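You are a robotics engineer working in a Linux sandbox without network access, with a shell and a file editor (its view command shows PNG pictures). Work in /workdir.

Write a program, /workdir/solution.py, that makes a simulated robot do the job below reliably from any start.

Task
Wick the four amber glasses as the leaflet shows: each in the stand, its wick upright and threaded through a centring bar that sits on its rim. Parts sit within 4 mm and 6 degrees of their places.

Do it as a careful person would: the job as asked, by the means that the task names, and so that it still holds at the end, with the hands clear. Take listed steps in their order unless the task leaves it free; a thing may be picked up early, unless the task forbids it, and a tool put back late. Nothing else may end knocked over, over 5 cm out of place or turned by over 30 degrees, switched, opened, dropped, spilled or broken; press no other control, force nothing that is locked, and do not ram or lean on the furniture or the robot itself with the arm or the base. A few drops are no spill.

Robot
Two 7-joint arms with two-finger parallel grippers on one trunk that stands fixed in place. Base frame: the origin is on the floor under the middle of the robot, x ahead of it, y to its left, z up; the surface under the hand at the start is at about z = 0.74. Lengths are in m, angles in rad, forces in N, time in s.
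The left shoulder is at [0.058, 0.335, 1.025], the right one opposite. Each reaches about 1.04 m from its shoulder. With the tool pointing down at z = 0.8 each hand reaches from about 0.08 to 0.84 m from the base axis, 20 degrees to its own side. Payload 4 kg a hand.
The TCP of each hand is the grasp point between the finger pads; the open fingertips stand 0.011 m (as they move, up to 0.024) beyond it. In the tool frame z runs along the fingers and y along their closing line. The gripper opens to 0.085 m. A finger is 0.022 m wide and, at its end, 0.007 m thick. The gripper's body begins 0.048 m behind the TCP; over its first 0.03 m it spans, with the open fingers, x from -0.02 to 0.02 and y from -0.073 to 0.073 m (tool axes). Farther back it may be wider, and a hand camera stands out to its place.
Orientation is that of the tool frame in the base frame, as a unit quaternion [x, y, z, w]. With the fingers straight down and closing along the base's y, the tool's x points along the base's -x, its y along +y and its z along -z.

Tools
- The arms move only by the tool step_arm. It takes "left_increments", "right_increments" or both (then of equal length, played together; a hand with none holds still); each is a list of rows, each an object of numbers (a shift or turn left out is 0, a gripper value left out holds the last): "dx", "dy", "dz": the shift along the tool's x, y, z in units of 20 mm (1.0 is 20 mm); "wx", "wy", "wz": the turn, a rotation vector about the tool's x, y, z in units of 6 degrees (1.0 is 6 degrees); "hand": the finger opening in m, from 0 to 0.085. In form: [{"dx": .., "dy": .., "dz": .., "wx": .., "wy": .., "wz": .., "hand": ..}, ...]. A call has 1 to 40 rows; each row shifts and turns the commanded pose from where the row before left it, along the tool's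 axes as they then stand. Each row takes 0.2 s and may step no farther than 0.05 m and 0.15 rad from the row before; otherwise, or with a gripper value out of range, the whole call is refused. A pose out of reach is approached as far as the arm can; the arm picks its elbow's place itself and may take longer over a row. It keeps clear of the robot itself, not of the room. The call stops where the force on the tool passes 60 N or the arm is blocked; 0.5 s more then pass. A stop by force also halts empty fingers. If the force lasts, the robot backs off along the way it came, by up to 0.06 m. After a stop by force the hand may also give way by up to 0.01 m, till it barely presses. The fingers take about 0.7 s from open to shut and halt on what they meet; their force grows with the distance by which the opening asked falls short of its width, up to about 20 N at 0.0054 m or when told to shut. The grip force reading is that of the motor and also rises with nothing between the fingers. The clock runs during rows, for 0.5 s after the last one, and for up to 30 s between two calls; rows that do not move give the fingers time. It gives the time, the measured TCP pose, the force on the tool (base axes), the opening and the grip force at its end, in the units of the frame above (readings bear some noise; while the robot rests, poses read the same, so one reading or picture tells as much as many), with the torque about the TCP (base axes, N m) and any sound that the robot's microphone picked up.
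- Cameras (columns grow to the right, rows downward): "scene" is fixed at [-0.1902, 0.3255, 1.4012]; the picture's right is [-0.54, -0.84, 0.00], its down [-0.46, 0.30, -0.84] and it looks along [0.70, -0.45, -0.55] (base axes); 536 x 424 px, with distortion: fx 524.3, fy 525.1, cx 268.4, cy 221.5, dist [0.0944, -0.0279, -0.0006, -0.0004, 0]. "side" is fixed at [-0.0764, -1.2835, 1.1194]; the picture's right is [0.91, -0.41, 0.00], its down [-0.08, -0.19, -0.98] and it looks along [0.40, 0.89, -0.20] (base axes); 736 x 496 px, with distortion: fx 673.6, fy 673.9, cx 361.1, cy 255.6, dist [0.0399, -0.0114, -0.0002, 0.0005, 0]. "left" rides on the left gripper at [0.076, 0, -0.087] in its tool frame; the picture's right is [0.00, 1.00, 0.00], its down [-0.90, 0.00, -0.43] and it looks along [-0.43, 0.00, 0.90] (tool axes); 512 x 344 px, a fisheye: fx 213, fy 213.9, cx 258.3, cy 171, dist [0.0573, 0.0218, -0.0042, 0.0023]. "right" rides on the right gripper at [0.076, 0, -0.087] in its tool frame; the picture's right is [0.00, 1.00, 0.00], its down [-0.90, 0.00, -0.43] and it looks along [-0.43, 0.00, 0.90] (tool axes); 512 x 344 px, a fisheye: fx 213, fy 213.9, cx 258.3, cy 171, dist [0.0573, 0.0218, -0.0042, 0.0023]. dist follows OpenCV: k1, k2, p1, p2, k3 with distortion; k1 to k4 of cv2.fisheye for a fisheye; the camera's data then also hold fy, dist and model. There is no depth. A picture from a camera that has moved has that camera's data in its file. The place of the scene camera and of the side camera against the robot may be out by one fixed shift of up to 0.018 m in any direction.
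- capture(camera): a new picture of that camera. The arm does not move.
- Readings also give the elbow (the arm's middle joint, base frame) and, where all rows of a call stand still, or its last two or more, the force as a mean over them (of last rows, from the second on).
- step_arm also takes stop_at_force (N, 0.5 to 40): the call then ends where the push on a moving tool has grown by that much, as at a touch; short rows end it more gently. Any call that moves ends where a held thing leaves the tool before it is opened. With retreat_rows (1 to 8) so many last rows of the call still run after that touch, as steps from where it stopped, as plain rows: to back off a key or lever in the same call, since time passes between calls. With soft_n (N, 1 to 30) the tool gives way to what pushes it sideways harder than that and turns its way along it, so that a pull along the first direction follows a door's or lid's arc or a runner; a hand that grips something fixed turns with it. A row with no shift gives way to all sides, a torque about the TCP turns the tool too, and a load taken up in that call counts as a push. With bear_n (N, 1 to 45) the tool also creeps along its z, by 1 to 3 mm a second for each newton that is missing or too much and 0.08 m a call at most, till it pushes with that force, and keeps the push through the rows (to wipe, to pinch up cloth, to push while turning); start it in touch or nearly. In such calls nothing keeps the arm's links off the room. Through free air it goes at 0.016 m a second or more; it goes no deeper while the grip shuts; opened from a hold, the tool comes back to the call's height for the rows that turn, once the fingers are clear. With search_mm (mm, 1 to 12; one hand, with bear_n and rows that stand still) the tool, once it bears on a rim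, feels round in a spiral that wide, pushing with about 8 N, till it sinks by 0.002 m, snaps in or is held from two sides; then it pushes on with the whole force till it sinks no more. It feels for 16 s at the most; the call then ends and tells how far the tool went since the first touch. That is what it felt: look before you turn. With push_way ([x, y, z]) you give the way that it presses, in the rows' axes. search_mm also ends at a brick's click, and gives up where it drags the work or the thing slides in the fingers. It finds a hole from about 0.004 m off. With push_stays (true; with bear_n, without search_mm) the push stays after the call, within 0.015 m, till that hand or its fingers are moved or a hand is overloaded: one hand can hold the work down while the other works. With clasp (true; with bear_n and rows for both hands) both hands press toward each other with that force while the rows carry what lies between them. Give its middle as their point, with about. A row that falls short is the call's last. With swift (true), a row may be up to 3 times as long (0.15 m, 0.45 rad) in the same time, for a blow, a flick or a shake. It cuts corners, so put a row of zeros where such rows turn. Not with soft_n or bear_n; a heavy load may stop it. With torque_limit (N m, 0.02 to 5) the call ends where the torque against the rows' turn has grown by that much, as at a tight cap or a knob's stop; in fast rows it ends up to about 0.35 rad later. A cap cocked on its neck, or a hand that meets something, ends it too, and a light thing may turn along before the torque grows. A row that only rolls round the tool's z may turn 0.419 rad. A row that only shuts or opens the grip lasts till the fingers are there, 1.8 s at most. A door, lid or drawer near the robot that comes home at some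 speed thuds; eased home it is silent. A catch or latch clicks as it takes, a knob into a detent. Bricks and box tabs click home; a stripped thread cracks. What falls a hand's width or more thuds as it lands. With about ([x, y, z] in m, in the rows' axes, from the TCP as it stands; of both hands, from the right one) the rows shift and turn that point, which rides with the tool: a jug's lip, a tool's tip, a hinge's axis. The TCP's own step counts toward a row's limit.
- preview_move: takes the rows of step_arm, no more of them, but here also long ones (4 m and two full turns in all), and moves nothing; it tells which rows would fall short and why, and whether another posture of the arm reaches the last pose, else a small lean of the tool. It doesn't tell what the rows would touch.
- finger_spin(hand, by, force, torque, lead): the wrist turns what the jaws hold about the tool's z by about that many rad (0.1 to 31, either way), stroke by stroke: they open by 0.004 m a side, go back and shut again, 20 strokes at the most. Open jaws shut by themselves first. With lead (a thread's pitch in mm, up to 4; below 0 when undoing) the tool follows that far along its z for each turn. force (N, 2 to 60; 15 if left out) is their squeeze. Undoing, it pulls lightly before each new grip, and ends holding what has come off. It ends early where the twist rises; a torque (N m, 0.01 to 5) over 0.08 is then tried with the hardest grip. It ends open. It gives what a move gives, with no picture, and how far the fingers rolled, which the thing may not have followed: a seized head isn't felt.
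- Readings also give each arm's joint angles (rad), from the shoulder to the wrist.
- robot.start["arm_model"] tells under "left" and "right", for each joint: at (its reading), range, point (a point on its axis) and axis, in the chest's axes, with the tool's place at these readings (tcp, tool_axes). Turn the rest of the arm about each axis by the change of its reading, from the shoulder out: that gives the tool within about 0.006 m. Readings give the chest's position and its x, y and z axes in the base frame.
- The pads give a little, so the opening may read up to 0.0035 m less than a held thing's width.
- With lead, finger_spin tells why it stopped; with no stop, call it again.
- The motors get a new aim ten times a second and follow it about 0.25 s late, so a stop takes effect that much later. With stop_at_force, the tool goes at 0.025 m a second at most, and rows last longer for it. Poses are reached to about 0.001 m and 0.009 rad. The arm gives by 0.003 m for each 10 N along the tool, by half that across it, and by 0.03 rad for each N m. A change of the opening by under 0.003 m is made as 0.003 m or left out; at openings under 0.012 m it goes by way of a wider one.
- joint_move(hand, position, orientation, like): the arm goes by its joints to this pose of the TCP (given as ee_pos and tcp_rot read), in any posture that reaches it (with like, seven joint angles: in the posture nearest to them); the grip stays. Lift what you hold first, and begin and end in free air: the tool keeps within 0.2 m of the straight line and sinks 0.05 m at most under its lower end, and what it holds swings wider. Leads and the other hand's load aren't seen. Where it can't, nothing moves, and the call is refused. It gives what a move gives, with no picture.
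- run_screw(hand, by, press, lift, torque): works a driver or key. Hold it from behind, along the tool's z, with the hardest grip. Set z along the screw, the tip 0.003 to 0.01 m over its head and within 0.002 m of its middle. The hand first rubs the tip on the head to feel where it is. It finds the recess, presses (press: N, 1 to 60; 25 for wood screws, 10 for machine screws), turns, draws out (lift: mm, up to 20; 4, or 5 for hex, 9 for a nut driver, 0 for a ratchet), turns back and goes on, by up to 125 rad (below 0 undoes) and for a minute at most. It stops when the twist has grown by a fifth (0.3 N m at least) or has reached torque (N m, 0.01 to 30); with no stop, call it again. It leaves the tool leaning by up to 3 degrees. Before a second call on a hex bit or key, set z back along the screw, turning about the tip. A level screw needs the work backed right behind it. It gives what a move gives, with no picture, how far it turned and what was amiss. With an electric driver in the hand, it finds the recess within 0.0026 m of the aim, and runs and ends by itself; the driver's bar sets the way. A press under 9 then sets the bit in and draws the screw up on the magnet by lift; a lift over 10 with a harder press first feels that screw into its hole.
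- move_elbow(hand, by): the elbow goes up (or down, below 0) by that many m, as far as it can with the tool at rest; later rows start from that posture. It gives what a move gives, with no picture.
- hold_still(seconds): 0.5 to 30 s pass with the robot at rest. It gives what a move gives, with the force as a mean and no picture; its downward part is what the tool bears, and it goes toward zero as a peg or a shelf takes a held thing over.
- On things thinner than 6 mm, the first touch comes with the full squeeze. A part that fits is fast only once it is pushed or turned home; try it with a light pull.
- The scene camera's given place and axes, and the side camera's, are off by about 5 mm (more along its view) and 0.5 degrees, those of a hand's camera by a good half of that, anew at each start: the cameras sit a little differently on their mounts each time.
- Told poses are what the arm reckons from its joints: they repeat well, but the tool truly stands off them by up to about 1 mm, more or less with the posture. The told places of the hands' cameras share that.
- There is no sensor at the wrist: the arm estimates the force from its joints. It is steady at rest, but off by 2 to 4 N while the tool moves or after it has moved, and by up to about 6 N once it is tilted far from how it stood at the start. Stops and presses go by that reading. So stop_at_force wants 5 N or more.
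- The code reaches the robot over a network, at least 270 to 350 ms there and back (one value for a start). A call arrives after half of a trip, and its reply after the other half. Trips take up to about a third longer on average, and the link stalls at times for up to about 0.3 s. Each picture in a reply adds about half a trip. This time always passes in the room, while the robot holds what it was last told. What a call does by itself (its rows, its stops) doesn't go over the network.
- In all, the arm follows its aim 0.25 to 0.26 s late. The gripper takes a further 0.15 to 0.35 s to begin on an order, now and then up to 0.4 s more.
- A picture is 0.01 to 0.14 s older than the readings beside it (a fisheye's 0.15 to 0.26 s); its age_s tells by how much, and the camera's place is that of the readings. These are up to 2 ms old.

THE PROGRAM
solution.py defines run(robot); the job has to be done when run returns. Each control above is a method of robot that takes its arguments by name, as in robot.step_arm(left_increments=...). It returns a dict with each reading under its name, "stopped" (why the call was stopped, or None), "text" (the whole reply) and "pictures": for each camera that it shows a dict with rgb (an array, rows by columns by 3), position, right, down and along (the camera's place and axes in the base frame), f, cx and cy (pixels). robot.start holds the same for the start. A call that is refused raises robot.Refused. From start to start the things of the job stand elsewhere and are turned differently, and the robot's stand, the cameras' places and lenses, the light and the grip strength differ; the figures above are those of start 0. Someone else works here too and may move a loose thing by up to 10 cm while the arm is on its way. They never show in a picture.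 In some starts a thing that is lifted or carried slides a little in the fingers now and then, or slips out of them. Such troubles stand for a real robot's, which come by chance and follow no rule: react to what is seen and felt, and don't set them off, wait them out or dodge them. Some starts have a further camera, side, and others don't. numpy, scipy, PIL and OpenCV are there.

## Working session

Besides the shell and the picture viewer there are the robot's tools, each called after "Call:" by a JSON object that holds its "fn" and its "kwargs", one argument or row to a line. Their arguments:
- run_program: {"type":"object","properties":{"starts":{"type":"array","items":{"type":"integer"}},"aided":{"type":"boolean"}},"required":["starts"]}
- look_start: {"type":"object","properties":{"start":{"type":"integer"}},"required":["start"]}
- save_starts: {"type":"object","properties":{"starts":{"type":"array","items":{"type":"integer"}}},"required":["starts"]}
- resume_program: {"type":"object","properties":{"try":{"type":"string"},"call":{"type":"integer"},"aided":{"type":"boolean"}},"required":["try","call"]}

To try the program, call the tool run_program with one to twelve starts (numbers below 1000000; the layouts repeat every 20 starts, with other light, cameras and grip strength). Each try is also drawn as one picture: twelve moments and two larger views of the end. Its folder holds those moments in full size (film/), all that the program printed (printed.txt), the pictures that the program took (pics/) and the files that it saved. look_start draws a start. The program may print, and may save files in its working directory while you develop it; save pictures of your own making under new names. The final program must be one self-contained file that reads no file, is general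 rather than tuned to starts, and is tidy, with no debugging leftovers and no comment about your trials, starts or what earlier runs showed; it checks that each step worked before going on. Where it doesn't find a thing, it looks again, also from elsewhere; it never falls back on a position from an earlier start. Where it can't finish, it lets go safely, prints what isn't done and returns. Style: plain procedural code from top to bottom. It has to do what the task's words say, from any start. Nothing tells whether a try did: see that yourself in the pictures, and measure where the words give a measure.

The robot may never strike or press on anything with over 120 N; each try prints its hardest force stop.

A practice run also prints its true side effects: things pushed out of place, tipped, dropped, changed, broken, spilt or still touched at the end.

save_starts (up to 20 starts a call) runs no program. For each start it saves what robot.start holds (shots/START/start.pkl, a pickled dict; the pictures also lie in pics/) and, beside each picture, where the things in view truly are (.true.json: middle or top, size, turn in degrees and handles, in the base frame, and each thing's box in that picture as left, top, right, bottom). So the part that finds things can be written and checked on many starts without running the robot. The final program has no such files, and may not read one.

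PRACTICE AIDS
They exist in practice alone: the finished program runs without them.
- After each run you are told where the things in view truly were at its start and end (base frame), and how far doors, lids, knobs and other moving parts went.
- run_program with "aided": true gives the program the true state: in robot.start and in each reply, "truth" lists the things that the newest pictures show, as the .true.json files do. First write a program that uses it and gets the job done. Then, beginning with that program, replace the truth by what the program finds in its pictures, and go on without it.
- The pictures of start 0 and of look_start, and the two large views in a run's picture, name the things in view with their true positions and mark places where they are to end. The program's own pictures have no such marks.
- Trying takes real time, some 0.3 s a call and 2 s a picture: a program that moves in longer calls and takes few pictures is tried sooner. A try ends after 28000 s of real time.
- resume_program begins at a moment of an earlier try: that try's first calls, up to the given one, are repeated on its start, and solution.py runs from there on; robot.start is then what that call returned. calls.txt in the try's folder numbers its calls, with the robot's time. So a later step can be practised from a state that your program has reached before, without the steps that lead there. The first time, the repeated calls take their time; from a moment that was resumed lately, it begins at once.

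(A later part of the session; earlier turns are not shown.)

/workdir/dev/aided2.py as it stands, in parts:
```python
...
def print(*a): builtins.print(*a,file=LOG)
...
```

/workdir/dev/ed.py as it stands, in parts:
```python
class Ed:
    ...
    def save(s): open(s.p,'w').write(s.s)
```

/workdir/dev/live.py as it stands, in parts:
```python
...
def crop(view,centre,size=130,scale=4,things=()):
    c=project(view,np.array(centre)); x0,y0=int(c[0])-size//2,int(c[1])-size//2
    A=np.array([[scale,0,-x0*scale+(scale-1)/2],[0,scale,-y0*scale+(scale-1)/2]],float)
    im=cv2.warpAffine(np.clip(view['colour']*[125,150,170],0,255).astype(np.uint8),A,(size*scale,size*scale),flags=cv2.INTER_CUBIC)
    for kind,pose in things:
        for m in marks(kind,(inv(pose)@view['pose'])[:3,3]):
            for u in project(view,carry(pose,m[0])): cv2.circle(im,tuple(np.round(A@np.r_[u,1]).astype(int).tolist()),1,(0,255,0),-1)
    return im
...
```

Call:
{"fn": "run_program", "kwargs": {
  "starts": [272,273,274,275,276,277,278,279,293,298,299,287]
}}

```text
start 272: the program ran to its end; ended at 614 s after 260 calls; force stops 0; side effects: none; picture: runs/033_start272/film.png
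truly, at the start (base frame, m): amber glass middle [0.328, 0.127, 0.777], turned -71.0 degrees; long wick middle [0.553, -0.335, 0.792], turned -90.0 degrees; centring bar middle [0.396, -0.023, 0.756], turned -52.0 degrees; amber glass middle [0.302, -0.03, 0.777], turned -171.0 degrees; long wick middle [0.553, -0.41, 0.792], turned -90.0 degrees; centring bar middle [0.389, -0.409, 0.756], turned -24.0 degrees; amber glass middle [0.498, 0.277, 0.777], turned -80.0 degrees; long wick middle [0.483, -0.335, 0.792], turned -90.0 degrees; centring bar middle [0.606, -0.348, 0.756], turned 97.0 degrees; amber glass middle [0.529, 0.11, 0.777], turned -90.0 degrees; long wick middle [0.483, -0.41, 0.792], turned -90.0 degrees; centring bar middle [0.313, -0.472, 0.756], turned -58.0 degrees; pouring stand middle [0.518, -0.12, 0.763], turned -90.0 degrees; blue work board middle [0.453, -0.12, 0.744], turned -90.0 degrees; candle batch leaflet middle [0.768, -0.14, 0.873], turned -78.0 degrees
truly, at the end (base frame, m): amber glass middle [0.518, -0.081, 0.793], turned -26.0 degrees; long wick middle [0.518, -0.082, 0.814], turned -90.0 degrees; centring bar middle [0.518, -0.004, 0.822], turned 0.0 degrees; amber glass middle [0.518, -0.238, 0.793], turned -167.0 degrees; long wick middle [0.517, -0.237, 0.814], turned -75.0 degrees; centring bar middle [0.518, -0.081, 0.822], turned 180.0 degrees; amber glass middle [0.519, -0.004, 0.793], turned -86.0 degrees; long wick middle [0.519, -0.003, 0.814], turned -91.0 degrees; centring bar middle [0.518, -0.159, 0.822], turned -179.0 degrees; amber glass middle [0.518, -0.159, 0.793], turned -90.0 degrees; long wick middle [0.517, -0.159, 0.814], turned -113.0 degrees; centring bar middle [0.517, -0.237, 0.822],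 turned 0.0 degrees; pouring stand middle [0.518, -0.12, 0.763], turned -90.0 degrees; blue work board middle [0.453, -0.12, 0.744], turned -90.0 degrees; candle batch leaflet middle [0.768, -0.14, 0.873], turned -78.0 degrees
Not done: nothing

start 273: the program ran to its end; ended at 851 s after 365 calls; force stops 0; side effects: none; picture: runs/033_start273/film.png
truly, at the start (base frame, m): amber glass middle [0.492, 0.242, 0.774], turned -158.0 degrees; long wick middle [0.603, -0.385, 0.792], turned -90.0 degrees; centring bar middle [0.446, -0.511, 0.756], turned -167.0 degrees; amber glass middle [0.396, 0.041, 0.777], turned -4.0 degrees; long wick middle [0.603, -0.46, 0.792], turned -90.0 degrees; centring bar middle [0.353, -0.097, 0.753], turned 154.0 degrees; amber glass middle [0.558, 0.139, 0.777], turned 75.0 degrees; long wick middle [0.533, -0.385, 0.792], turned -90.0 degrees; centring bar middle [0.447, -0.455, 0.756], turned -44.0 degrees; amber glass middle [0.443, -0.042, 0.777], turned -33.0 degrees; long wick middle [0.533, -0.46, 0.792], turned -90.0 degrees; centring bar middle [0.653, -0.474, 0.756], turned -47.0 degrees; blue work board middle [0.503, -0.17, 0.744], turned -90.0 degrees; pouring stand middle [0.568, -0.17, 0.763], turned -90.0 degrees; candle batch leaflet middle [0.802, -0.204, 0.873], turned -92.0 degrees
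truly, at the end (base frame, m): amber glass middle [0.567, -0.054, 0.793], turned -111.0 degrees; long wick middle [0.567, -0.052, 0.814], turned -89.0 degrees; centring bar middle [0.568, -0.209, 0.822], turned 0.0 degrees; amber glass middle [0.567, -0.209, 0.793], turned -4.0 degrees; long wick middle [0.567, -0.287, 0.814], turned -92.0 degrees; centring bar middle [0.568, -0.053, 0.822], turned -180.0 degrees; amber glass middle [0.569, -0.13, 0.793], turned 120.0 degrees; long wick middle [0.569, -0.13, 0.814], turned -60.0 degrees; centring bar middle [0.569, -0.129, 0.822], turned 1.0 degrees; amber glass middle [0.569, -0.288, 0.793], turned -32.0 degrees; long wick middle [0.567, -0.209, 0.814], turned -105.0 degrees; centring bar middle [0.568, -0.287, 0.822], turned -179.0 degrees; pouring stand middle [0.568, -0.17, 0.763], turned -90.0 degrees; blue work board middle [0.503, -0.17, 0.744], turned -90.0 degrees; candle batch leaflet middle [0.802, -0.204, 0.873], turned -92.0 degrees
Looking again: stopped in row 6 (right hand): the held thing left the tool; the commanded pose is now the measured one
Looking again: stopped in row 4 (right hand): the held thing left the tool; the commanded pose is now the measured one
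Not done: nothing

start 274: the program ran to its end; ended at 865 s after 351 calls; force stops 0; side effects: none; picture: runs/033_start274/film.png
truly, at the start (base frame, m): amber glass middle [0.382, -0.221, 0.777], turned -11.0 degrees; long wick middle [0.553, -0.385, 0.792], turned -90.0 degrees; centring bar middle [0.597, -0.339, 0.756], turned 88.0 degrees; amber glass middle [0.595, 0.144, 0.777], turned 130.0 degrees; long wick middle [0.553, -0.46, 0.792], turned -90.0 degrees; centring bar middle [0.334, -0.099, 0.756], turned 10.0 degrees; amber glass middle [0.42, 0.202, 0.777], turned 165.0 degrees; long wick middle [0.483, -0.385, 0.792], turned -90.0 degrees; centring bar middle [0.615, -0.509, 0.752], turned -41.0 degrees; amber glass middle [0.379, -0.035, 0.777], turned 46.0 degrees; long wick middle [0.483, -0.46, 0.792], turned -90.0 degrees; centring bar middle [0.531, -0.535, 0.756], turned -66.0 degrees; pouring stand middle [0.518, -0.17, 0.763], turned -90.0 degrees; blue work board middle [0.453, -0.17, 0.744], turned -90.0 degrees; candle batch leaflet middle [0.764, -0.154, 0.873], turned -97.0 degrees
truly, at the end (base frame, m): amber glass middle [0.519, -0.285, 0.793], turned -11.0 degrees; long wick middle [0.518, -0.053, 0.814], turned -89.0 degrees; centring bar middle [0.52, -0.286, 0.822], turned 0.0 degrees; amber glass middle [0.517, -0.053, 0.793], turned 131.0 degrees; long wick middle [0.518, -0.209, 0.814], turned -90.0 degrees; centring bar middle [0.518, -0.209, 0.822], turned 1.0 degrees; amber glass middle [0.518, -0.13, 0.793], turned 120.0 degrees; long wick middle [0.518, -0.131, 0.814], turned -90.0 degrees; centring bar middle [0.517, -0.131, 0.822], turned 0.0 degrees; amber glass middle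 [0.518, -0.209, 0.793], turned 46.0 degrees; long wick middle [0.519, -0.287, 0.814], turned -75.0 degrees; centring bar middle [0.518, -0.053, 0.822], turned -180.0 degrees; pouring stand middle [0.518, -0.17, 0.763], turned -90.0 degrees; blue work board middle [0.453, -0.17, 0.744], turned -90.0 degrees; candle batch leaflet middle [0.764, -0.154, 0.873], turned -97.0 degrees
Looking again: a bar is not where it was seen
Looking again: stopped in row 5 (right hand): the held thing left the tool; the commanded pose is now the measured one
Not done: nothing

start 275: the program ran to its end; ended at 764 s after 315 calls; force stops 0; side effects: none; picture: runs/033_start275/film.png
truly, at the start (base frame, m): amber glass middle [0.556, 0.189, 0.777], turned 73.0 degrees; long wick middle [0.503, -0.385, 0.792], turned -90.0 degrees; centring bar middle [0.314, -0.033, 0.756], turned -65.0 degrees; amber glass middle [0.504, 0.105, 0.777], turned 127.0 degrees; long wick middle [0.503, -0.46, 0.792], turned -90.0 degrees; centring bar middle [0.332, -0.537, 0.756], turned 155.0 degrees; amber glass middle [0.384, -0.011, 0.777], turned 97.0 degrees; long wick middle [0.433, -0.385, 0.792], turned -90.0 degrees; centring bar middle [0.56, -0.527, 0.756], turned -75.0 degrees; amber glass middle [0.309, 0.1, 0.777], turned -102.0 degrees; long wick middle [0.433, -0.46, 0.792], turned -90.0 degrees; centring bar middle [0.248, -0.408, 0.756], turned 86.0 degrees; pouring stand middle [0.468, -0.17, 0.763], turned -90.0 degrees; blue work board middle [0.403, -0.17, 0.744], turned -90.0 degrees; candle batch leaflet middle [0.709, -0.089, 0.873], turned -97.0 degrees
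truly, at the end (base frame, m): amber glass middle [0.467, -0.054, 0.793], turned 74.0 degrees; long wick middle [0.468, -0.131, 0.814], turned -90.0 degrees; centring bar middle [0.467, -0.053, 0.822], turned 0.0 degrees; amber glass middle [0.467, -0.21, 0.793], turned 128.0 degrees; long wick middle [0.468, -0.286, 0.814], turned -90.0 degrees; centring bar middle [0.468, -0.131, 0.822], turned 180.0 degrees; amber glass middle [0.467, -0.286, 0.793], turned 75.0 degrees; long wick middle [0.468, -0.053, 0.814], turned -60.0 degrees; centring bar middle [0.467, -0.286, 0.822], turned 180.0 degrees; amber glass middle [0.468, -0.131, 0.793], turned -148.0 degrees; long wick middle [0.467, -0.209, 0.814], turned -90.0 degrees; centring bar middle [0.466, -0.21, 0.822], turned 0.0 degrees; pouring stand middle [0.468, -0.17, 0.763], turned -90.0 degrees; blue work board middle [0.403, -0.17, 0.744], turned -90.0 degrees; candle batch leaflet middle [0.709, -0.089, 0.873], turned -97.0 degrees
Looking again: the glass is not seen between the fingers
Not done: nothing

start 276: the program ran to its end; ended at 616 s after 264 calls; force stops 0; side effects: none; picture: runs/033_start276/film.png
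truly, at the start (base frame, m): amber glass middle [0.319, 0.172, 0.777], turned -147.0 degrees; long wick middle [0.503, -0.385, 0.792], turned -90.0 degrees; centring bar middle [0.311, -0.089, 0.756], turned 50.0 degrees; amber glass middle [0.552, 0.122, 0.777], turned -112.0 degrees; long wick middle [0.503, -0.46, 0.792], turned -90.0 degrees; centring bar middle [0.315, -0.253, 0.756], turned -119.0 degrees; amber glass middle [0.278, -0.173, 0.777], turned 58.0 degrees; long wick middle [0.433, -0.385, 0.792], turned -90.0 degrees; centring bar middle [0.276, -0.468, 0.756], turned 96.0 degrees; amber glass middle [0.365, 0.038, 0.777], turned -38.0 degrees; long wick middle [0.433, -0.46, 0.792], turned -90.0 degrees; centring bar middle [0.303, -0.546, 0.756], turned -27.0 degrees; candle batch leaflet middle [0.699, -0.144, 0.873], turned -91.0 degrees; pouring stand middle [0.468, -0.17, 0.763], turned -90.0 degrees; blue work board middle [0.403, -0.17, 0.744], turned -90.0 degrees
truly, at the end (base frame, m): amber glass middle [0.468, -0.131, 0.793], turned -86.0 degrees; long wick middle [0.469, -0.053, 0.814], turned -90.0 degrees; centring bar middle [0.468, -0.053, 0.822], turned 0.0 degrees; amber glass middle [0.468, -0.054, 0.793], turned -142.0 degrees; long wick middle [0.467, -0.209, 0.814], turned -90.0 degrees; centring bar middle [0.468, -0.132, 0.822], turned 0.0 degrees; amber glass middle [0.469, -0.287, 0.793], turned 58.0 degrees; long wick middle [0.468, -0.132, 0.814], turned -60.0 degrees; centring bar middle [0.466, -0.21, 0.822], turned -180.0 degrees; amber glass middle [0.467, -0.208, 0.793], turned -38.0 degrees; long wick middle [0.469, -0.287, 0.814], turned -90.0 degrees; centring bar middle [0.469, -0.288, 0.822], turned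 0.0 degrees; pouring stand middle [0.468, -0.17, 0.763], turned -90.0 degrees; blue work board middle [0.403, -0.17, 0.744], turned -90.0 degrees; candle batch leaflet middle [0.699, -0.144, 0.873], turned -91.0 degrees
Not done: nothing

start 277: the program ran to its end; ended at 614 s after 267 calls; force stops 0; side effects: none; picture: runs/033_start277/film.png
truly, at the start (base frame, m): amber glass middle [0.519, 0.225, 0.777], turned 161.0 degrees; long wick middle [0.603, -0.385, 0.792], turned -90.0 degrees; centring bar middle [0.412, -0.475, 0.756], turned -7.0 degrees; amber glass middle [0.481, -0.094, 0.777], turned -88.0 degrees; long wick middle [0.603, -0.46, 0.792], turned -90.0 degrees; centring bar middle [0.411, -0.372, 0.756], turned -22.0 degrees; amber glass middle [0.416, 0.17, 0.777], turned -84.0 degrees; long wick middle [0.533, -0.385, 0.792], turned -90.0 degrees; centring bar middle [0.472, -0.217, 0.756], turned 132.0 degrees; amber glass middle [0.362, -0.042, 0.777], turned -4.0 degrees; long wick middle [0.533, -0.46, 0.792], turned -90.0 degrees; centring bar middle [0.445, -0.432, 0.756], turned -19.0 degrees; pouring stand middle [0.568, -0.17, 0.763], turned -90.0 degrees; blue work board middle [0.503, -0.17, 0.744], turned -90.0 degrees; candle batch leaflet middle [0.807, -0.168, 0.873], turned -95.0 degrees
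truly, at the end (base frame, m): amber glass middle [0.567, -0.053, 0.793], turned 146.0 degrees; long wick middle [0.568, -0.131, 0.814], turned -90.0 degrees; centring bar middle [0.569, -0.287, 0.822], turned 0.0 degrees; amber glass middle [0.569, -0.287, 0.793], turned -88.0 degrees; long wick middle [0.567, -0.208, 0.814], turned -90.0 degrees; centring bar middle [0.569, -0.131, 0.822], turned 180.0 degrees; amber glass middle [0.568, -0.131, 0.793], turned -39.0 degrees; long wick middle [0.567, -0.053, 0.814], turned -90.0 degrees; centring bar middle [0.568, -0.053, 0.822], turned 0.0 degrees; amber glass middle [0.567, -0.208, 0.793], turned -4.0 degrees; long wick middle [0.569, -0.287, 0.814], turned -90.0 degrees; centring bar middle [0.567, -0.208, 0.822], turned -180.0 degrees; pouring stand middle [0.568, -0.17, 0.763], turned -90.0 degrees; blue work board middle [0.503, -0.17, 0.744], turned -90.0 degrees; candle batch leaflet middle [0.807, -0.168, 0.873], turned -95.0 degrees
Not done: nothing

start 278: the program ran to its end; ended at 688 s after 293 calls; force stops 0; side effects: none; picture: runs/033_start278/film.png
truly, at the start (base frame, m): amber glass middle [0.356, 0.141, 0.777], turned -37.0 degrees; long wick middle [0.503, -0.385, 0.792], turned -90.0 degrees; centring bar middle [0.246, -0.202, 0.756], turned -110.0 degrees; amber glass middle [0.287, -0.013, 0.777], turned -103.0 degrees; long wick middle [0.503, -0.46, 0.792], turned -90.0 degrees; centring bar middle [0.32, -0.546, 0.756], turned 88.0 degrees; amber glass middle [0.455, 0.058, 0.777], turned 1.0 degrees; long wick middle [0.433, -0.385, 0.792], turned -90.0 degrees; centring bar middle [0.431, -0.535, 0.756], turned 102.0 degrees; amber glass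 middle [0.486, 0.214, 0.777], turned 48.0 degrees; long wick middle [0.433, -0.46, 0.792], turned -90.0 degrees; centring bar middle [0.592, -0.433, 0.747], turned 102.0 degrees; pouring stand middle [0.468, -0.17, 0.763], turned -90.0 degrees; blue work board middle [0.403, -0.17, 0.744], turned -90.0 degrees; candle batch leaflet middle [0.721, -0.161, 0.873], turned -99.0 degrees
truly, at the end (base frame, m): amber glass middle [0.467, -0.132, 0.793], turned -82.0 degrees; long wick middle [0.468, -0.131, 0.814], turned -90.0 degrees; centring bar middle [0.467, -0.053, 0.822], turned 180.0 degrees; amber glass middle [0.468, -0.287, 0.793], turned -103.0 degrees; long wick middle [0.468, -0.287, 0.814], turned -105.0 degrees; centring bar middle [0.467, -0.21, 0.822], turned 0.0 degrees; amber glass middle [0.468, -0.21, 0.793], turned 1.0 degrees; long wick middle [0.468, -0.054, 0.814], turned -44.0 degrees; centring bar middle [0.467, -0.131, 0.822], turned -180.0 degrees; amber glass middle [0.468, -0.054, 0.793], turned 3.0 degrees; long wick middle [0.468, -0.21, 0.814], turned -75.0 degrees; centring bar middle [0.468, -0.286, 0.822], turned 0.0 degrees; pouring stand middle [0.468, -0.17, 0.763], turned -90.0 degrees; blue work board middle [0.403, -0.17, 0.744], turned -90.0 degrees; candle batch leaflet middle [0.721, -0.161, 0.873], turned -99.0 degrees
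Not done: nothing

start 279: the program ran to its end; ended at 771 s after 312 calls; force stops 0; side effects: none; picture: runs/033_start279/film.png
truly, at the start (base frame, m): amber glass middle [0.539, 0.092, 0.777], turned -72.0 degrees; long wick middle [0.503, -0.385, 0.792], turned -90.0 degrees; centring bar middle [0.206, -0.343, 0.747], turned 103.0 degrees; amber glass middle [0.332, -0.162, 0.777], turned -75.0 degrees; long wick middle [0.503, -0.46, 0.792], turned -90.0 degrees; centring bar middle [0.249, -0.077, 0.756], turned 100.0 degrees; amber glass middle [0.485, 0.204, 0.777], turned -93.0 degrees; long wick middle [0.433, -0.385, 0.792], turned -90.0 degrees; centring bar middle [0.371, -0.258, 0.756], turned -157.0 degrees; amber glass middle [0.337, 0.097, 0.777], turned -158.0 degrees; long wick middle [0.433, -0.46, 0.792], turned -90.0 degrees; centring bar middle [0.26, -0.524, 0.756], turned -87.0 degrees; pouring stand middle [0.468, -0.17, 0.763], turned -90.0 degrees; candle batch leaflet middle [0.704, -0.174, 0.873], turned -87.0 degrees; blue work board middle [0.403, -0.17, 0.744], turned -90.0 degrees
truly, at the end (base frame, m): amber glass middle [0.468, -0.132, 0.793], turned -72.0 degrees; long wick middle [0.467, -0.131, 0.814], turned -90.0 degrees; centring bar middle [0.469, -0.287, 0.822], turned -179.0 degrees; amber glass middle [0.469, -0.287, 0.793], turned -75.0 degrees; long wick middle [0.468, -0.287, 0.814], turned -89.0 degrees; centring bar middle [0.466, -0.054, 0.822], turned -180.0 degrees; amber glass middle [0.467, -0.052, 0.793], turned -137.0 degrees; long wick middle [0.467, -0.053, 0.814], turned -89.0 degrees; centring bar middle [0.467, -0.131, 0.822], turned -180.0 degrees; amber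 glass middle [0.468, -0.21, 0.793], turned -157.0 degrees; long wick middle [0.467, -0.209, 0.814], turned -89.0 degrees; centring bar middle [0.467, -0.21, 0.822], turned -180.0 degrees; pouring stand middle [0.468, -0.17, 0.763], turned -90.0 degrees; blue work board middle [0.403, -0.17, 0.744], turned -90.0 degrees; candle batch leaflet middle [0.704, -0.174, 0.873], turned -87.0 degrees
Looking again: the fingers met something on the way to a wick
Not done: nothing

start 293: the program ran to its end; ended at 690 s after 298 calls; force stops 0; side effects: none; picture: runs/033_start293/film.png
truly, at the start (base frame, m): amber glass middle [0.492, 0.242, 0.774], turned -158.0 degrees; long wick middle [0.603, -0.385, 0.792], turned -90.0 degrees; centring bar middle [0.446, -0.511, 0.756], turned -167.0 degrees; amber glass middle [0.396, 0.041, 0.777], turned -4.0 degrees; long wick middle [0.603, -0.46, 0.792], turned -90.0 degrees; centring bar middle [0.353, -0.097, 0.753], turned 154.0 degrees; amber glass middle [0.558, 0.139, 0.777], turned 75.0 degrees; long wick middle [0.533, -0.385, 0.792], turned -90.0 degrees; centring bar middle [0.447, -0.455, 0.756], turned -44.0 degrees; amber glass middle [0.443, -0.042, 0.777], turned -33.0 degrees; long wick middle [0.533, -0.46, 0.792], turned -90.0 degrees; centring bar middle [0.653, -0.474, 0.756], turned -47.0 degrees; pouring stand middle [0.568, -0.17, 0.763], turned -90.0 degrees; blue work board middle [0.503, -0.17, 0.744], turned -90.0 degrees; candle batch leaflet middle [0.802, -0.204, 0.873], turned -92.0 degrees
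truly, at the end (base frame, m): amber glass middle [0.569, -0.054, 0.793], turned -99.0 degrees; long wick middle [0.569, -0.131, 0.814], turned -90.0 degrees; centring bar middle [0.567, -0.209, 0.822], turned 0.0 degrees; amber glass middle [0.568, -0.208, 0.793], turned -4.0 degrees; long wick middle [0.568, -0.209, 0.814], turned -90.0 degrees; centring bar middle [0.569, -0.052, 0.822], turned 0.0 degrees; amber glass middle [0.568, -0.131, 0.793], turned 120.0 degrees; long wick middle [0.568, -0.053, 0.814], turned -90.0 degrees; centring bar middle [0.568, -0.286, 0.822], turned 180.0 degrees; amber glass middle [0.568, -0.287, 0.793], turned -33.0 degrees; long wick middle [0.568, -0.286, 0.814], turned -91.0 degrees; centring bar middle [0.569, -0.13, 0.822], turned 0.0 degrees; pouring stand middle [0.568, -0.17, 0.763], turned -90.0 degrees; blue work board middle [0.503, -0.17, 0.744], turned -90.0 degrees; candle batch leaflet middle [0.802, -0.204, 0.873], turned -92.0 degrees
Looking again: stopped in row 7 (right hand): the held thing left the tool; the commanded pose is now the measured one
Not done: nothing

start 298: the program ran to its end; ended at 1167 s after 485 calls; force stops 0; side effects: none; picture: runs/033_start298/film.png
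truly, at the start (base frame, m): amber glass middle [0.356, 0.141, 0.777], turned -37.0 degrees; long wick middle [0.503, -0.385, 0.792], turned -90.0 degrees; centring bar middle [0.246, -0.202, 0.756], turned -110.0 degrees; amber glass middle [0.287, -0.013, 0.777], turned -103.0 degrees; long wick middle [0.503, -0.46, 0.792], turned -90.0 degrees; centring bar middle [0.32, -0.546, 0.756], turned 88.0 degrees; amber glass middle [0.455, 0.058, 0.777], turned 1.0 degrees; long wick middle [0.433, -0.385, 0.792], turned -90.0 degrees; centring bar middle [0.431, -0.535, 0.756], turned 102.0 degrees; amber glass middle [0.486, 0.214, 0.777], turned 48.0 degrees; long wick middle [0.433, -0.46, 0.792], turned -90.0 degrees; centring bar middle [0.592, -0.433, 0.747], turned 102.0 degrees; pouring stand middle [0.468, -0.17, 0.763], turned -90.0 degrees; candle batch leaflet middle [0.721, -0.161, 0.873], turned -99.0 degrees; blue work board middle [0.403, -0.17, 0.744], turned -90.0 degrees
truly, at the end (base frame, m): amber glass middle [0.469, -0.131, 0.793], turned 8.0 degrees; long wick middle [0.468, -0.053, 0.814], turned -90.0 degrees; centring bar middle [0.468, -0.053, 0.822], turned -180.0 degrees; amber glass middle [0.469, -0.287, 0.793], turned -103.0 degrees; long wick middle [0.468, -0.287, 0.814], turned -90.0 degrees; centring bar middle [0.469, -0.287, 0.822], turned 0.0 degrees; amber glass middle [0.468, -0.209, 0.793], turned 0.0 degrees; long wick middle [0.467, -0.13, 0.814], turned -90.0 degrees; centring bar middle [0.468, -0.131, 0.822], turned 0.0 degrees; amber glass middle [0.468, -0.054, 0.793], turned 93.0 degrees; long wick middle [0.468, -0.209, 0.814], turned -90.0 degrees; centring bar middle [0.468, -0.208, 0.822], turned -180.0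 degrees; pouring stand middle [0.468, -0.17, 0.763], turned -90.0 degrees; blue work board middle [0.403, -0.17, 0.744], turned -90.0 degrees; candle batch leaflet middle [0.721, -0.161, 0.873], turned -99.0 degrees
Looking again: the bar did not go down to its place
Looking again: the arm fell short of its goal
Looking again: the bar did not go down to its place
Looking again: the bar did not go down to its place
Not done: nothing

start 299: the program ran to its end; ended at 656 s after 276 calls; force stops 0; side effects: none; picture: runs/033_start299/film.png
truly, at the start (base frame, m): amber glass middle [0.539, 0.092, 0.777], turned -72.0 degrees; long wick middle [0.503, -0.385, 0.792], turned -90.0 degrees; centring bar middle [0.206, -0.343, 0.747], turned 103.0 degrees; amber glass middle [0.332, -0.162, 0.777], turned -75.0 degrees; long wick middle [0.503, -0.46, 0.792], turned -90.0 degrees; centring bar middle [0.249, -0.077, 0.756], turned 100.0 degrees; amber glass middle [0.485, 0.204, 0.777], turned -93.0 degrees; long wick middle [0.433, -0.385, 0.792], turned -90.0 degrees; centring bar middle [0.371, -0.258, 0.756], turned -157.0 degrees; amber glass middle [0.337, 0.097, 0.777], turned -158.0 degrees; long wick middle [0.433, -0.46, 0.792], turned -90.0 degrees; centring bar middle [0.26, -0.524, 0.756], turned -87.0 degrees; pouring stand middle [0.468, -0.17, 0.763], turned -90.0 degrees; candle batch leaflet middle [0.704, -0.174, 0.873], turned -87.0 degrees; blue work board middle [0.403, -0.17, 0.744], turned -90.0 degrees
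truly, at the end (base frame, m): amber glass middle [0.469, -0.209, 0.793], turned -73.0 degrees; long wick middle [0.467, -0.054, 0.814], turned -90.0 degrees; centring bar middle [0.468, -0.289, 0.822], turned 180.0 degrees; amber glass middle [0.468, -0.288, 0.793], turned -75.0 degrees; long wick middle [0.47, -0.21, 0.814], turned -45.0 degrees; centring bar middle [0.468, -0.13, 0.822], turned 0.0 degrees; amber glass middle [0.467, -0.054, 0.793], turned -138.0 degrees; long wick middle [0.468, -0.13, 0.814], turned -60.0 degrees; centring bar middle [0.467, -0.054, 0.822], turned 0.0 degrees; amber glass middle [0.468, -0.13, 0.793], turned 157.0 degrees; long wick middle [0.468, -0.288, 0.814], turned -100.0 degrees; centring bar middle [0.469, -0.209, 0.822], turned 0.0 degrees; pouring stand middle [0.468, -0.17, 0.763], turned -90.0 degrees; blue work board middle [0.403, -0.17, 0.744], turned -90.0 degrees; candle batch leaflet middle [0.704, -0.174, 0.873], turned -87.0 degrees
Not done: nothing

start 287: the program ran to its end; ended at 704 s after 300 calls; force stops 0; side effects: none; picture: runs/033_start287/film.png
truly, at the start (base frame, m): amber glass middle [0.374, 0.109, 0.777], turned -110.0 degrees; long wick middle [0.503, -0.385, 0.792], turned -90.0 degrees; centring bar middle [0.262, -0.347, 0.756], turned -39.0 degrees; amber glass middle [0.575, 0.142, 0.774], turned 81.0 degrees; long wick middle [0.503, -0.46, 0.792], turned -90.0 degrees; centring bar middle [0.246, -0.165, 0.756], turned -72.0 degrees; amber glass middle [0.487, 0.177, 0.777], turned 15.0 degrees; long wick middle [0.433, -0.385, 0.792], turned -90.0 degrees; centring bar middle [0.367, -0.451, 0.756], turned -145.0 degrees; amber glass middle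 [0.343, -0.087, 0.777], turned -15.0 degrees; long wick middle [0.433, -0.46, 0.792], turned -90.0 degrees; centring bar middle [0.367, -0.538, 0.756], turned 37.0 degrees; pouring stand middle [0.468, -0.17, 0.763], turned -90.0 degrees; candle batch leaflet middle [0.699, -0.235, 0.873], turned -91.0 degrees; blue work board middle [0.403, -0.17, 0.744], turned -90.0 degrees
truly, at the end (base frame, m): amber glass middle [0.468, -0.209, 0.793], turned -110.0 degrees; long wick middle [0.467, -0.131, 0.814], turned -90.0 degrees; centring bar middle [0.468, -0.288, 0.822], turned 0.0 degrees; amber glass middle [0.466, -0.052, 0.793], turned 65.0 degrees; long wick middle [0.468, -0.287, 0.814], turned -90.0 degrees; centring bar middle [0.467, -0.052, 0.822], turned 0.0 degrees; amber glass middle [0.467, -0.132, 0.793], turned 60.0 degrees; long wick middle [0.467, -0.052, 0.814], turned -90.0 degrees; centring bar middle [0.467, -0.131, 0.822], turned -1.0 degrees; amber glass middle [0.468, -0.288, 0.793], turned -15.0 degrees; long wick middle [0.469, -0.209, 0.814], turned -75.0 degrees; centring bar middle [0.468, -0.209, 0.822], turned 0.0 degrees; pouring stand middle [0.468, -0.17, 0.763], turned -90.0 degrees; blue work board middle [0.403, -0.17, 0.744], turned -90.0 degrees; candle batch leaflet middle [0.699, -0.235, 0.873], turned -91.0 degrees
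Looking again: stopped in row 5 (right hand): the held thing left the tool; the commanded pose is now the measured one
Not done: nothing
```

```bash
cd /workdir; ls runs/033_start298/pics | wc -l; ls runs/033_start298/pics | tail -330 | grep png | tr '\n' ' ' | cut -c1-3000; echo; sed -n 200,300p runs/033_start298/calls.txt | tr '\n' ';'
```

```text
310
000_left.png 000_right.png 000_scene.png 000_side.png 007_right.png 010_right.png 012_right.png 015_right.png 017_right.png 020_right.png 023_right.png 025_right.png 028_right.png 030_right.png 033_right.png 036_right.png 038_right.png 047_right.png 055_right.png 057_right.png 060_right.png 062_right.png 070_right.png 077_right.png 080_right.png 083_right.png 085_right.png 092_right.png 100_right.png 102_right.png 105_right.png 107_right.png 114_right.png 121_right.png 123_right.png 126_right.png 128_right.png 135_right.png 142_right.png 144_right.png 147_right.png 149_right.png 156_right.png 162_right.png 165_right.png 167_right.png 169_right.png 176_right.png 183_right.png 185_right.png 187_right.png 190_right.png 197_right.png 204_right.png 206_right.png 208_right.png 211_right.png 217_right.png 224_right.png 226_right.png 228_right.png 230_right.png 237_right.png 244_right.png 246_right.png 248_right.png 250_right.png 257_right.png 275_right.png 277_right.png 279_right.png 281_right.png 284_right.png 286_right.png 288_right.png 290_right.png 292_right.png 294_right.png 296_right.png 299_right.png 301_right.png 303_right.png 305_right.png 307_right.png 314_right.png 320_right.png 322_right.png 324_right.png 326_right.png 338_right.png 340_right.png 347_right.png 361_right.png 363_right.png 365_right.png 367_right.png 369_right.png 371_right.png 374_right.png 376_right.png 378_right.png 380_right.png 382_right.png 384_right.png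 386_right.png 388_right.png 390_right.png 392_right.png 399_right.png 401_right.png 419_right.png 421_right.png 423_right.png 425_right.png 427_right.png 429_right.png 431_right.png 433_right.png 435_right.png 437_right.png 440_right.png 442_right.png 444_right.png 446_right.png 448_right.png 450_right.png 456_right.png 458_right.png 476_right.png 478_right.png 480_right.png 482_right.png 484_right.png 486_right.png 489_right.png 491_right.png 493_right.png 495_right.png 497_right.png 499_right.png 501_right.png 503_right.png 505_right.png 507_right.png 513_right.png 520_right.png 522_right.png 524_right.png 526_right.png 528_right.png 530_right.png 532_right.png 534_right.png 536_right.png 538_right.png 

200 498.9 s step_arm;201 500.8 s step_arm;202 502.7 s step_arm;203 504.7 s step_arm;204 505.2 s capture;205 509.3 s step_arm;206 509.7 s capture;207 516.4 s step_arm;208 516.9 s capture;209 520.9 s step_arm;210 521.3 s capture;211 524.2 s step_arm;212 526.9 s step_arm;213 529.5 s step_arm;214 532.2 s step_arm;215 536.8 s step_arm;216 537.2 s capture;217 543.9 s step_arm;218 547.0 s step_arm;219 548.4 s step_arm;220 549.7 s step_arm;221 551.2 s step_arm;222 553.0 s step_arm;223 556.7 s step_arm;224 558.3 s step_arm;225 560.5 s step_arm;226 561.9 s step_arm;227 563.3 s step_arm;228 564.8 s step_arm;229 566.6 s step_arm;230 568.5 s step_arm;231 570.9 s step_arm;232 577.2 s step_arm;233 577.7 s capture;234 580.6 s step_arm;235 581.1 s capture;236 584.1 s step_arm;237 584.5 s capture;238 587.6 s step_arm;239 588.0 s capture;240 591.0 s step_arm;241 591.4 s capture;242 594.3 s step_arm;243 594.7 s capture;244 601.2 s step_arm;245 601.6 s capture;246 605.7 s step_arm;247 606.1 s capture;248 609.7 s step_arm;249 610.1 s capture;250 614.2 s step_arm;251 614.6 s capture;252 617.9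 s step_arm;253 618.3 s capture;254 622.4 s step_arm;255 622.9 s capture;256 625.5 s step_arm;257 625.9 s capture;258 629.9 s step_arm;259 630.3 s capture;260 637.4 s step_arm;261 637.8 s capture;262 642.0 s step_arm;263 642.3 s capture;264 645.5 s step_arm;265 647.9 s step_arm;266 650.3 s step_arm;267 653.0 s step_arm;268 658.9 s step_arm;269 659.3 s capture;270 661.5 s step_arm;271 665.1 s step_arm;272 667.0 s step_arm;273 668.9 s step_arm;274 670.9 s step_arm;275 671.3 s capture;276 675.4 s step_arm;277 675.9 s capture;278 681.2 s step_arm;279 681.6 s capture;280 685.6 s step_arm;281 686.1 s capture;282 689.5 s step_arm;283 692.3 s step_arm;284 694.8 s step_arm;285 698.1 s step_arm;286 705.1 s step_arm;287 706.6 s step_arm;288 714.5 s step_arm;289 716.4 s step_arm;290 719.2 s step_arm;291 723.5 s step_arm;292 723.9 s capture;293 728.0 s step_arm;294 728.4 s capture;295 732.6 s step_arm;296 735.3 s step_arm;297 737.8 s step_arm;298 740.6 s step_arm;299 746.0 s step_arm;300 746.5 s capture;
```

View /workdir/runs/033_start298/film.png

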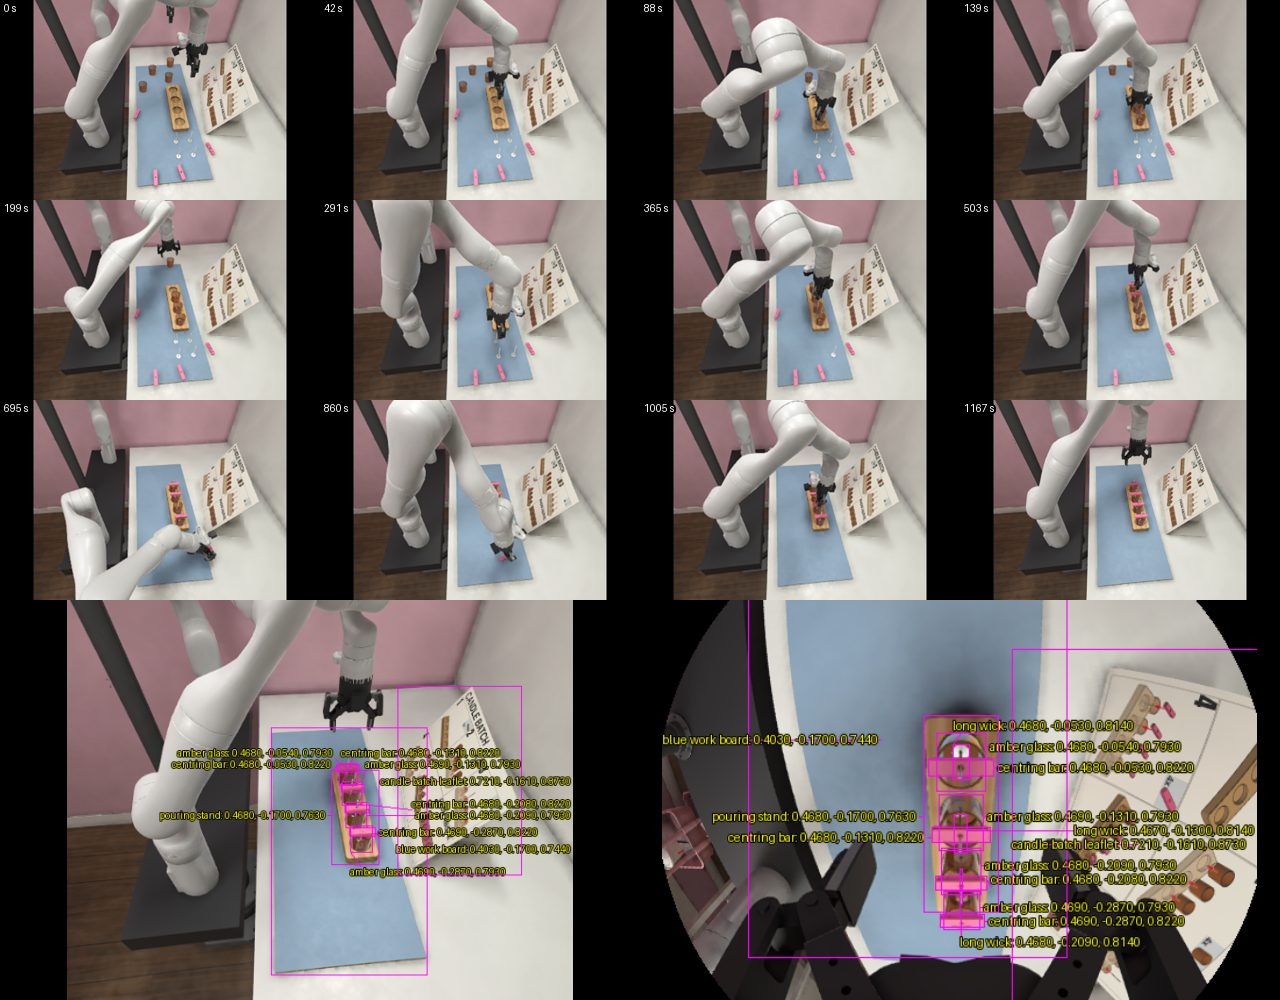

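```bash
cd /workdir; python - <<'E'
from PIL import Image, ImageDraw
ns=[237,257,314,347,399,401,456,458,513]
W=Image.new('RGB',(3*512,3*344))
for i,n in enumerate(ns):
    im=Image.open(f'runs/033_start298/pics/{n:03d}_right.png').convert('RGB').crop((256-96,90,256+96,90+129)).resize((512,344),Image.LANCZOS)
    ImageDraw.Draw(im).text((4,4),str(n),fill=(255,255,0)); W.paste(im,(i%3*512,i//3*344))
W.save('/tmp/held298.png')
E
```

```text
(no output)
```

View /tmp/held298.png

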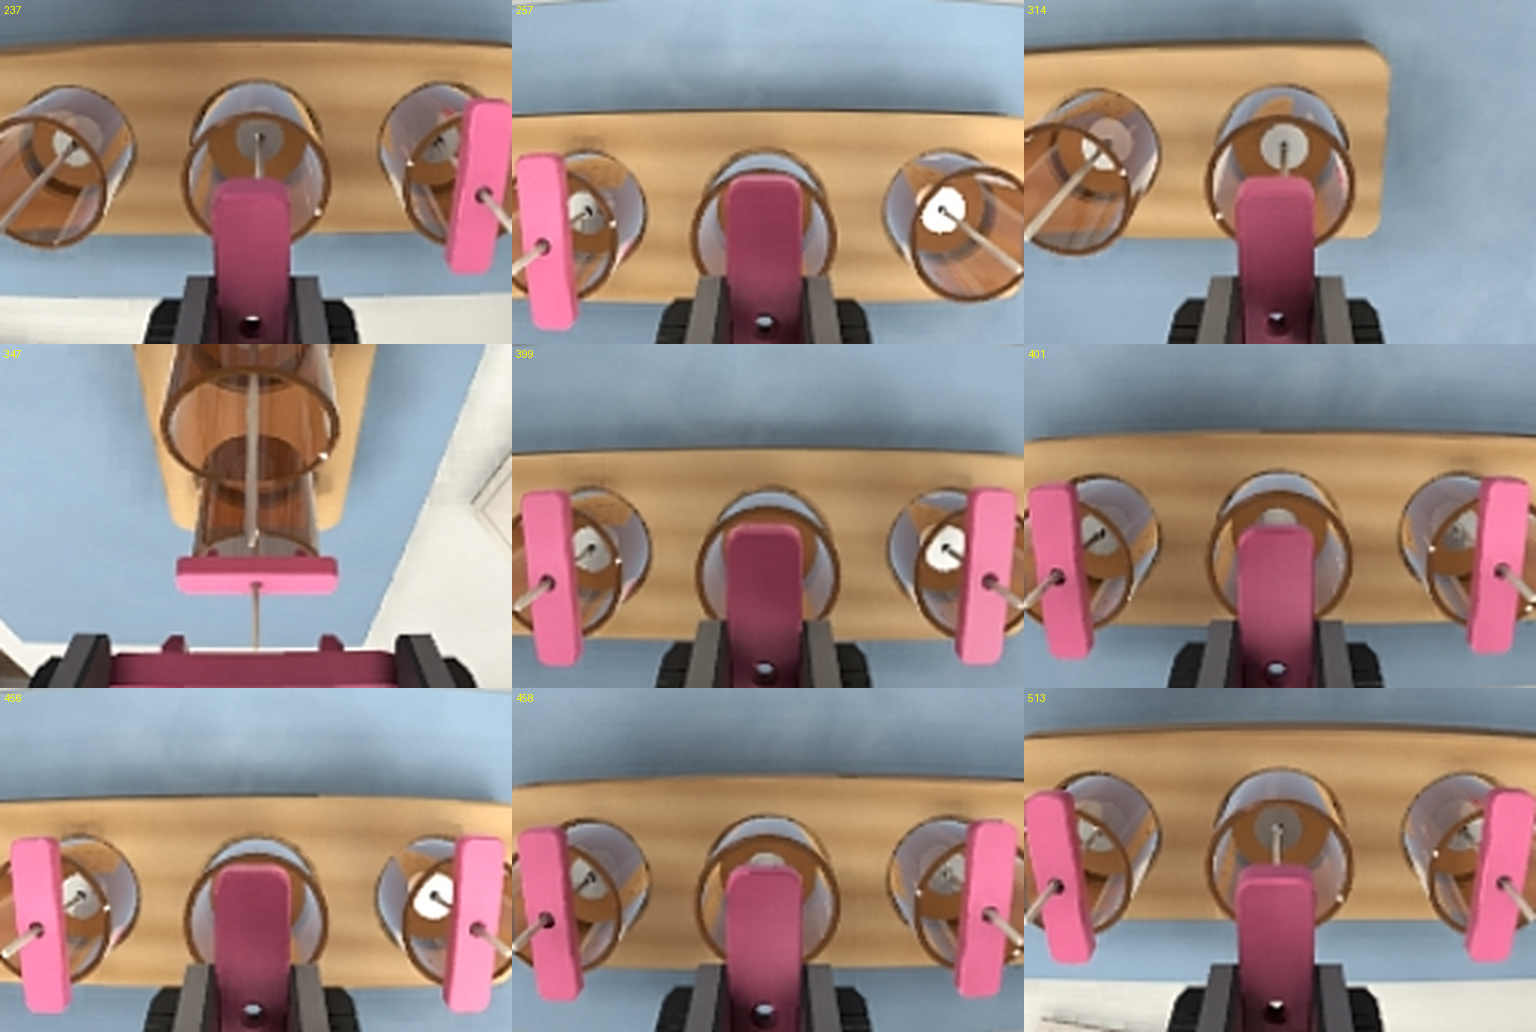

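```bash
cd /workdir; cat > solution.py <<'E'
import numpy as np
from scipy.spatial.transform import Rotation
def show(r):
    R = Rotation.from_quat(r["right_tcp_rot"]).as_matrix()
    print(r["right_ee_pos"], "z axis", R[:, 2].round(3), "x axis", R[:, 0].round(3), r["right_wrist_force"], r["right_width"], r.get("stopped"), np.round(r["right_joint angles"], 2))
def run(robot):
    show(robot.start)
    for cam in ("right", "scene"):
        out = robot.capture(camera=cam)
        for t in out.get("truth") or []:
            if cam == "right": print({k: t[k] for k in ("name", "centre", "yaw", "tilt")})
    for k in range(6):
        r = robot.step_arm(right_increments=[{"dz": 0.05}, {"dx": 0.0}, {"dx": 0.0}])
        show(r)
    for t in robot.capture(camera="right").get("truth") or []:
        if "bar" in t["name"] or "wick" in t["name"]: print({k: t[k] for k in ("name", "centre", "yaw", "tilt")})
E
```

```text
(no output)
```

Call:
{"fn": "resume_program", "kwargs": {
  "try": "033_start298",
  "call": 221,
  "aided": true
}}

```text
start 298: the program ran to its end; ended at 562 s after 9 calls; force stops 0; side effects: wicking bar2 is still touched; picture: runs/034_start298/film.png
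truly, at the start (base frame, m): amber glass middle [0.356, 0.141, 0.777], turned -37.0 degrees; long wick middle [0.503, -0.385, 0.792], turned -90.0 degrees; centring bar middle [0.246, -0.202, 0.756], turned -110.0 degrees; amber glass middle [0.287, -0.013, 0.777], turned -103.0 degrees; long wick middle [0.503, -0.46, 0.792], turned -90.0 degrees; centring bar middle [0.32, -0.546, 0.756], turned 88.0 degrees; amber glass middle [0.455, 0.058, 0.777], turned 1.0 degrees; long wick middle [0.433, -0.385, 0.792], turned -90.0 degrees; centring bar middle [0.431, -0.535, 0.756], turned 102.0 degrees; amber glass middle [0.486, 0.214, 0.777], turned 48.0 degrees; long wick middle [0.433, -0.46, 0.792], turned -90.0 degrees; centring bar middle [0.592, -0.433, 0.747], turned 102.0 degrees; pouring stand middle [0.468, -0.17, 0.763], turned -90.0 degrees; candle batch leaflet middle [0.721, -0.161, 0.873], turned -99.0 degrees; blue work board middle [0.403, -0.17, 0.744], turned -90.0 degrees
truly, at the end (base frame, m): amber glass middle [0.469, -0.131, 0.793], turned 8.0 degrees; long wick middle [0.468, -0.053, 0.814], turned -90.0 degrees; centring bar middle [0.468, -0.053, 0.822], turned -180.0 degrees; amber glass middle [0.469, -0.287, 0.793], turned -104.0 degrees; long wick middle [0.468, -0.288, 0.814], turned -90.0 degrees; centring bar middle [0.467, -0.209, 0.823], turned 180.0 degrees; amber glass middle [0.467, -0.209, 0.793], turned 0.0 degrees; long wick middle [0.467, -0.13, 0.814], turned -90.0 degrees; centring bar middle [0.468, -0.131, 0.822], turned 0.0 degrees; amber glass middle [0.468, -0.054, 0.793], turned 93.0 degrees; long wick middle [0.468, -0.21, 0.814], turned -90.0 degrees; centring bar middle [0.592, -0.433, 0.747], turned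 102.0 degrees; pouring stand middle [0.468, -0.17, 0.763], turned -90.0 degrees; blue work board middle [0.403, -0.17, 0.744], turned -90.0 degrees; candle batch leaflet middle [0.721, -0.161, 0.873], turned -99.0 degrees
0.468, -0.288, 0.814], 'yaw': -90.0, 'tilt': 0}
{'name': 'centring bar', 'centre': [0.467, -0.209, 0.824], 'yaw': 180.0, 'tilt': 4}
{'name': 'amber glass', 'centre': [0.467, -0.209, 0.793], 'yaw': 0.0, 'tilt': 0}
{'name': 'long wick', 'centre': [0.467, -0.13, 0.814], 'yaw': -90.0, 'tilt': 1}
{'name': 'centring bar', 'centre': [0.468, -0.131, 0.822], 'yaw': 0.0, 'tilt': 0}
{'name': 'amber glass', 'centre': [0.468, -0.054, 0.793], 'yaw': 93.0, 'tilt': 0}
{'name': 'long wick', 'centre': [0.468, -0.21, 0.814], 'yaw': -90.0, 'tilt': 0}
{'name': 'centring bar', 'centre': [0.592, -0.433, 0.747], 'yaw': 102.0, 'tilt': 180}
{'name': 'pouring stand', 'centre': [0.468, -0.17, 0.763], 'yaw': -90.0, 'tilt': 0}
{'name': 'blue work board', 'centre': [0.403, -0.17, 0.744], 'yaw': -90.0, 'tilt': 0}
{'name': 'candle batch leaflet', 'centre': [0.721, -0.161, 0.873], 'yaw': -99.0, 'tilt': 0}
[0.4703, -0.2098, 0.848] z axis [-0.138  0.006 -0.99 ] x axis [-0.99   0.002  0.138] [-1.3, -0.6, 1.2] 0.0161 None [-0.4   1.   -1.23  1.7   0.88  1.28  2.09]
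[0.4702, -0.21, 0.8479] z axis [-0.138  0.006 -0.99 ] x axis [-0.99   0.002  0.138] [-1.6, 0.2, 3.3] 0.0161 None [-0.4   1.   -1.24  1.7   0.88  1.28  2.09]
[0.4702, -0.2097, 0.8479] z axis [-0.136  0.004 -0.991] x axis [-0.991  0.002  0.136] [-1.7, -1.2, 5.6] 0.0161 None [-0.4   1.   -1.23  1.7   0.88  1.28  2.09]
[0.4701, -0.2099, 0.8478] z axis [-0.138  0.006 -0.99 ] x axis [-0.99   0.002  0.138] [-1.9, -0.4, 7.2] 0.0161 None [-0.4   1.   -1.23  1.7   0.88  1.28  2.09]
[0.4702, -0.2095, 0.8473] z axis [-0.138  0.004 -0.99 ] x axis [-0.99   0.002  0.138] [-2.3, -1.3, 9.2] 0.0161 None [-0.4   1.   -1.23  1.7   0.88  1.28  2.09]
[0.4702, -0.2096, 0.8471] z axis [-0.138  0.006 -0.99 ] x axis [-0.99   0.002  0.138] [-2.1, -0.3, 9.3] 0.0161 None [-0.4   1.   -1.23  1.7   0.88  1.28  2.09]
{'name': 'long wick', 'centre': [0.468, -0.053, 0.814], 'yaw': -90.0, 'tilt': 0}
{'name': 'centring bar', 'centre': [0.468, -0.053, 0.822], 'yaw': -180.0, 'tilt': 0}
{'name': 'long wick', 'centre': [0.468, -0.288, 0.814], 'yaw': -90.0, 'tilt': 0}
{'name': 'centring bar', 'centre': [0.467, -0.209, 0.823], 'yaw': 180.0, 'tilt': 3}
{'name': 'long wick', 'centre': [0.467, -0.13, 0.814], 'yaw': -90.0, 'tilt': 1}
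{'name': 'centring bar', 'centre': [0.468, -0.131, 0.822], 'yaw': 0.0, 'tilt': 0}
{'name': 'long wick', 'centre': [0.468, -0.21, 0.814], 'yaw': -90.0, 'tilt': 1}
{'name': 'centring bar', 'centre': [0.592, -0.433, 0.747], 'yaw': 102.0, 'tilt': 180}
```

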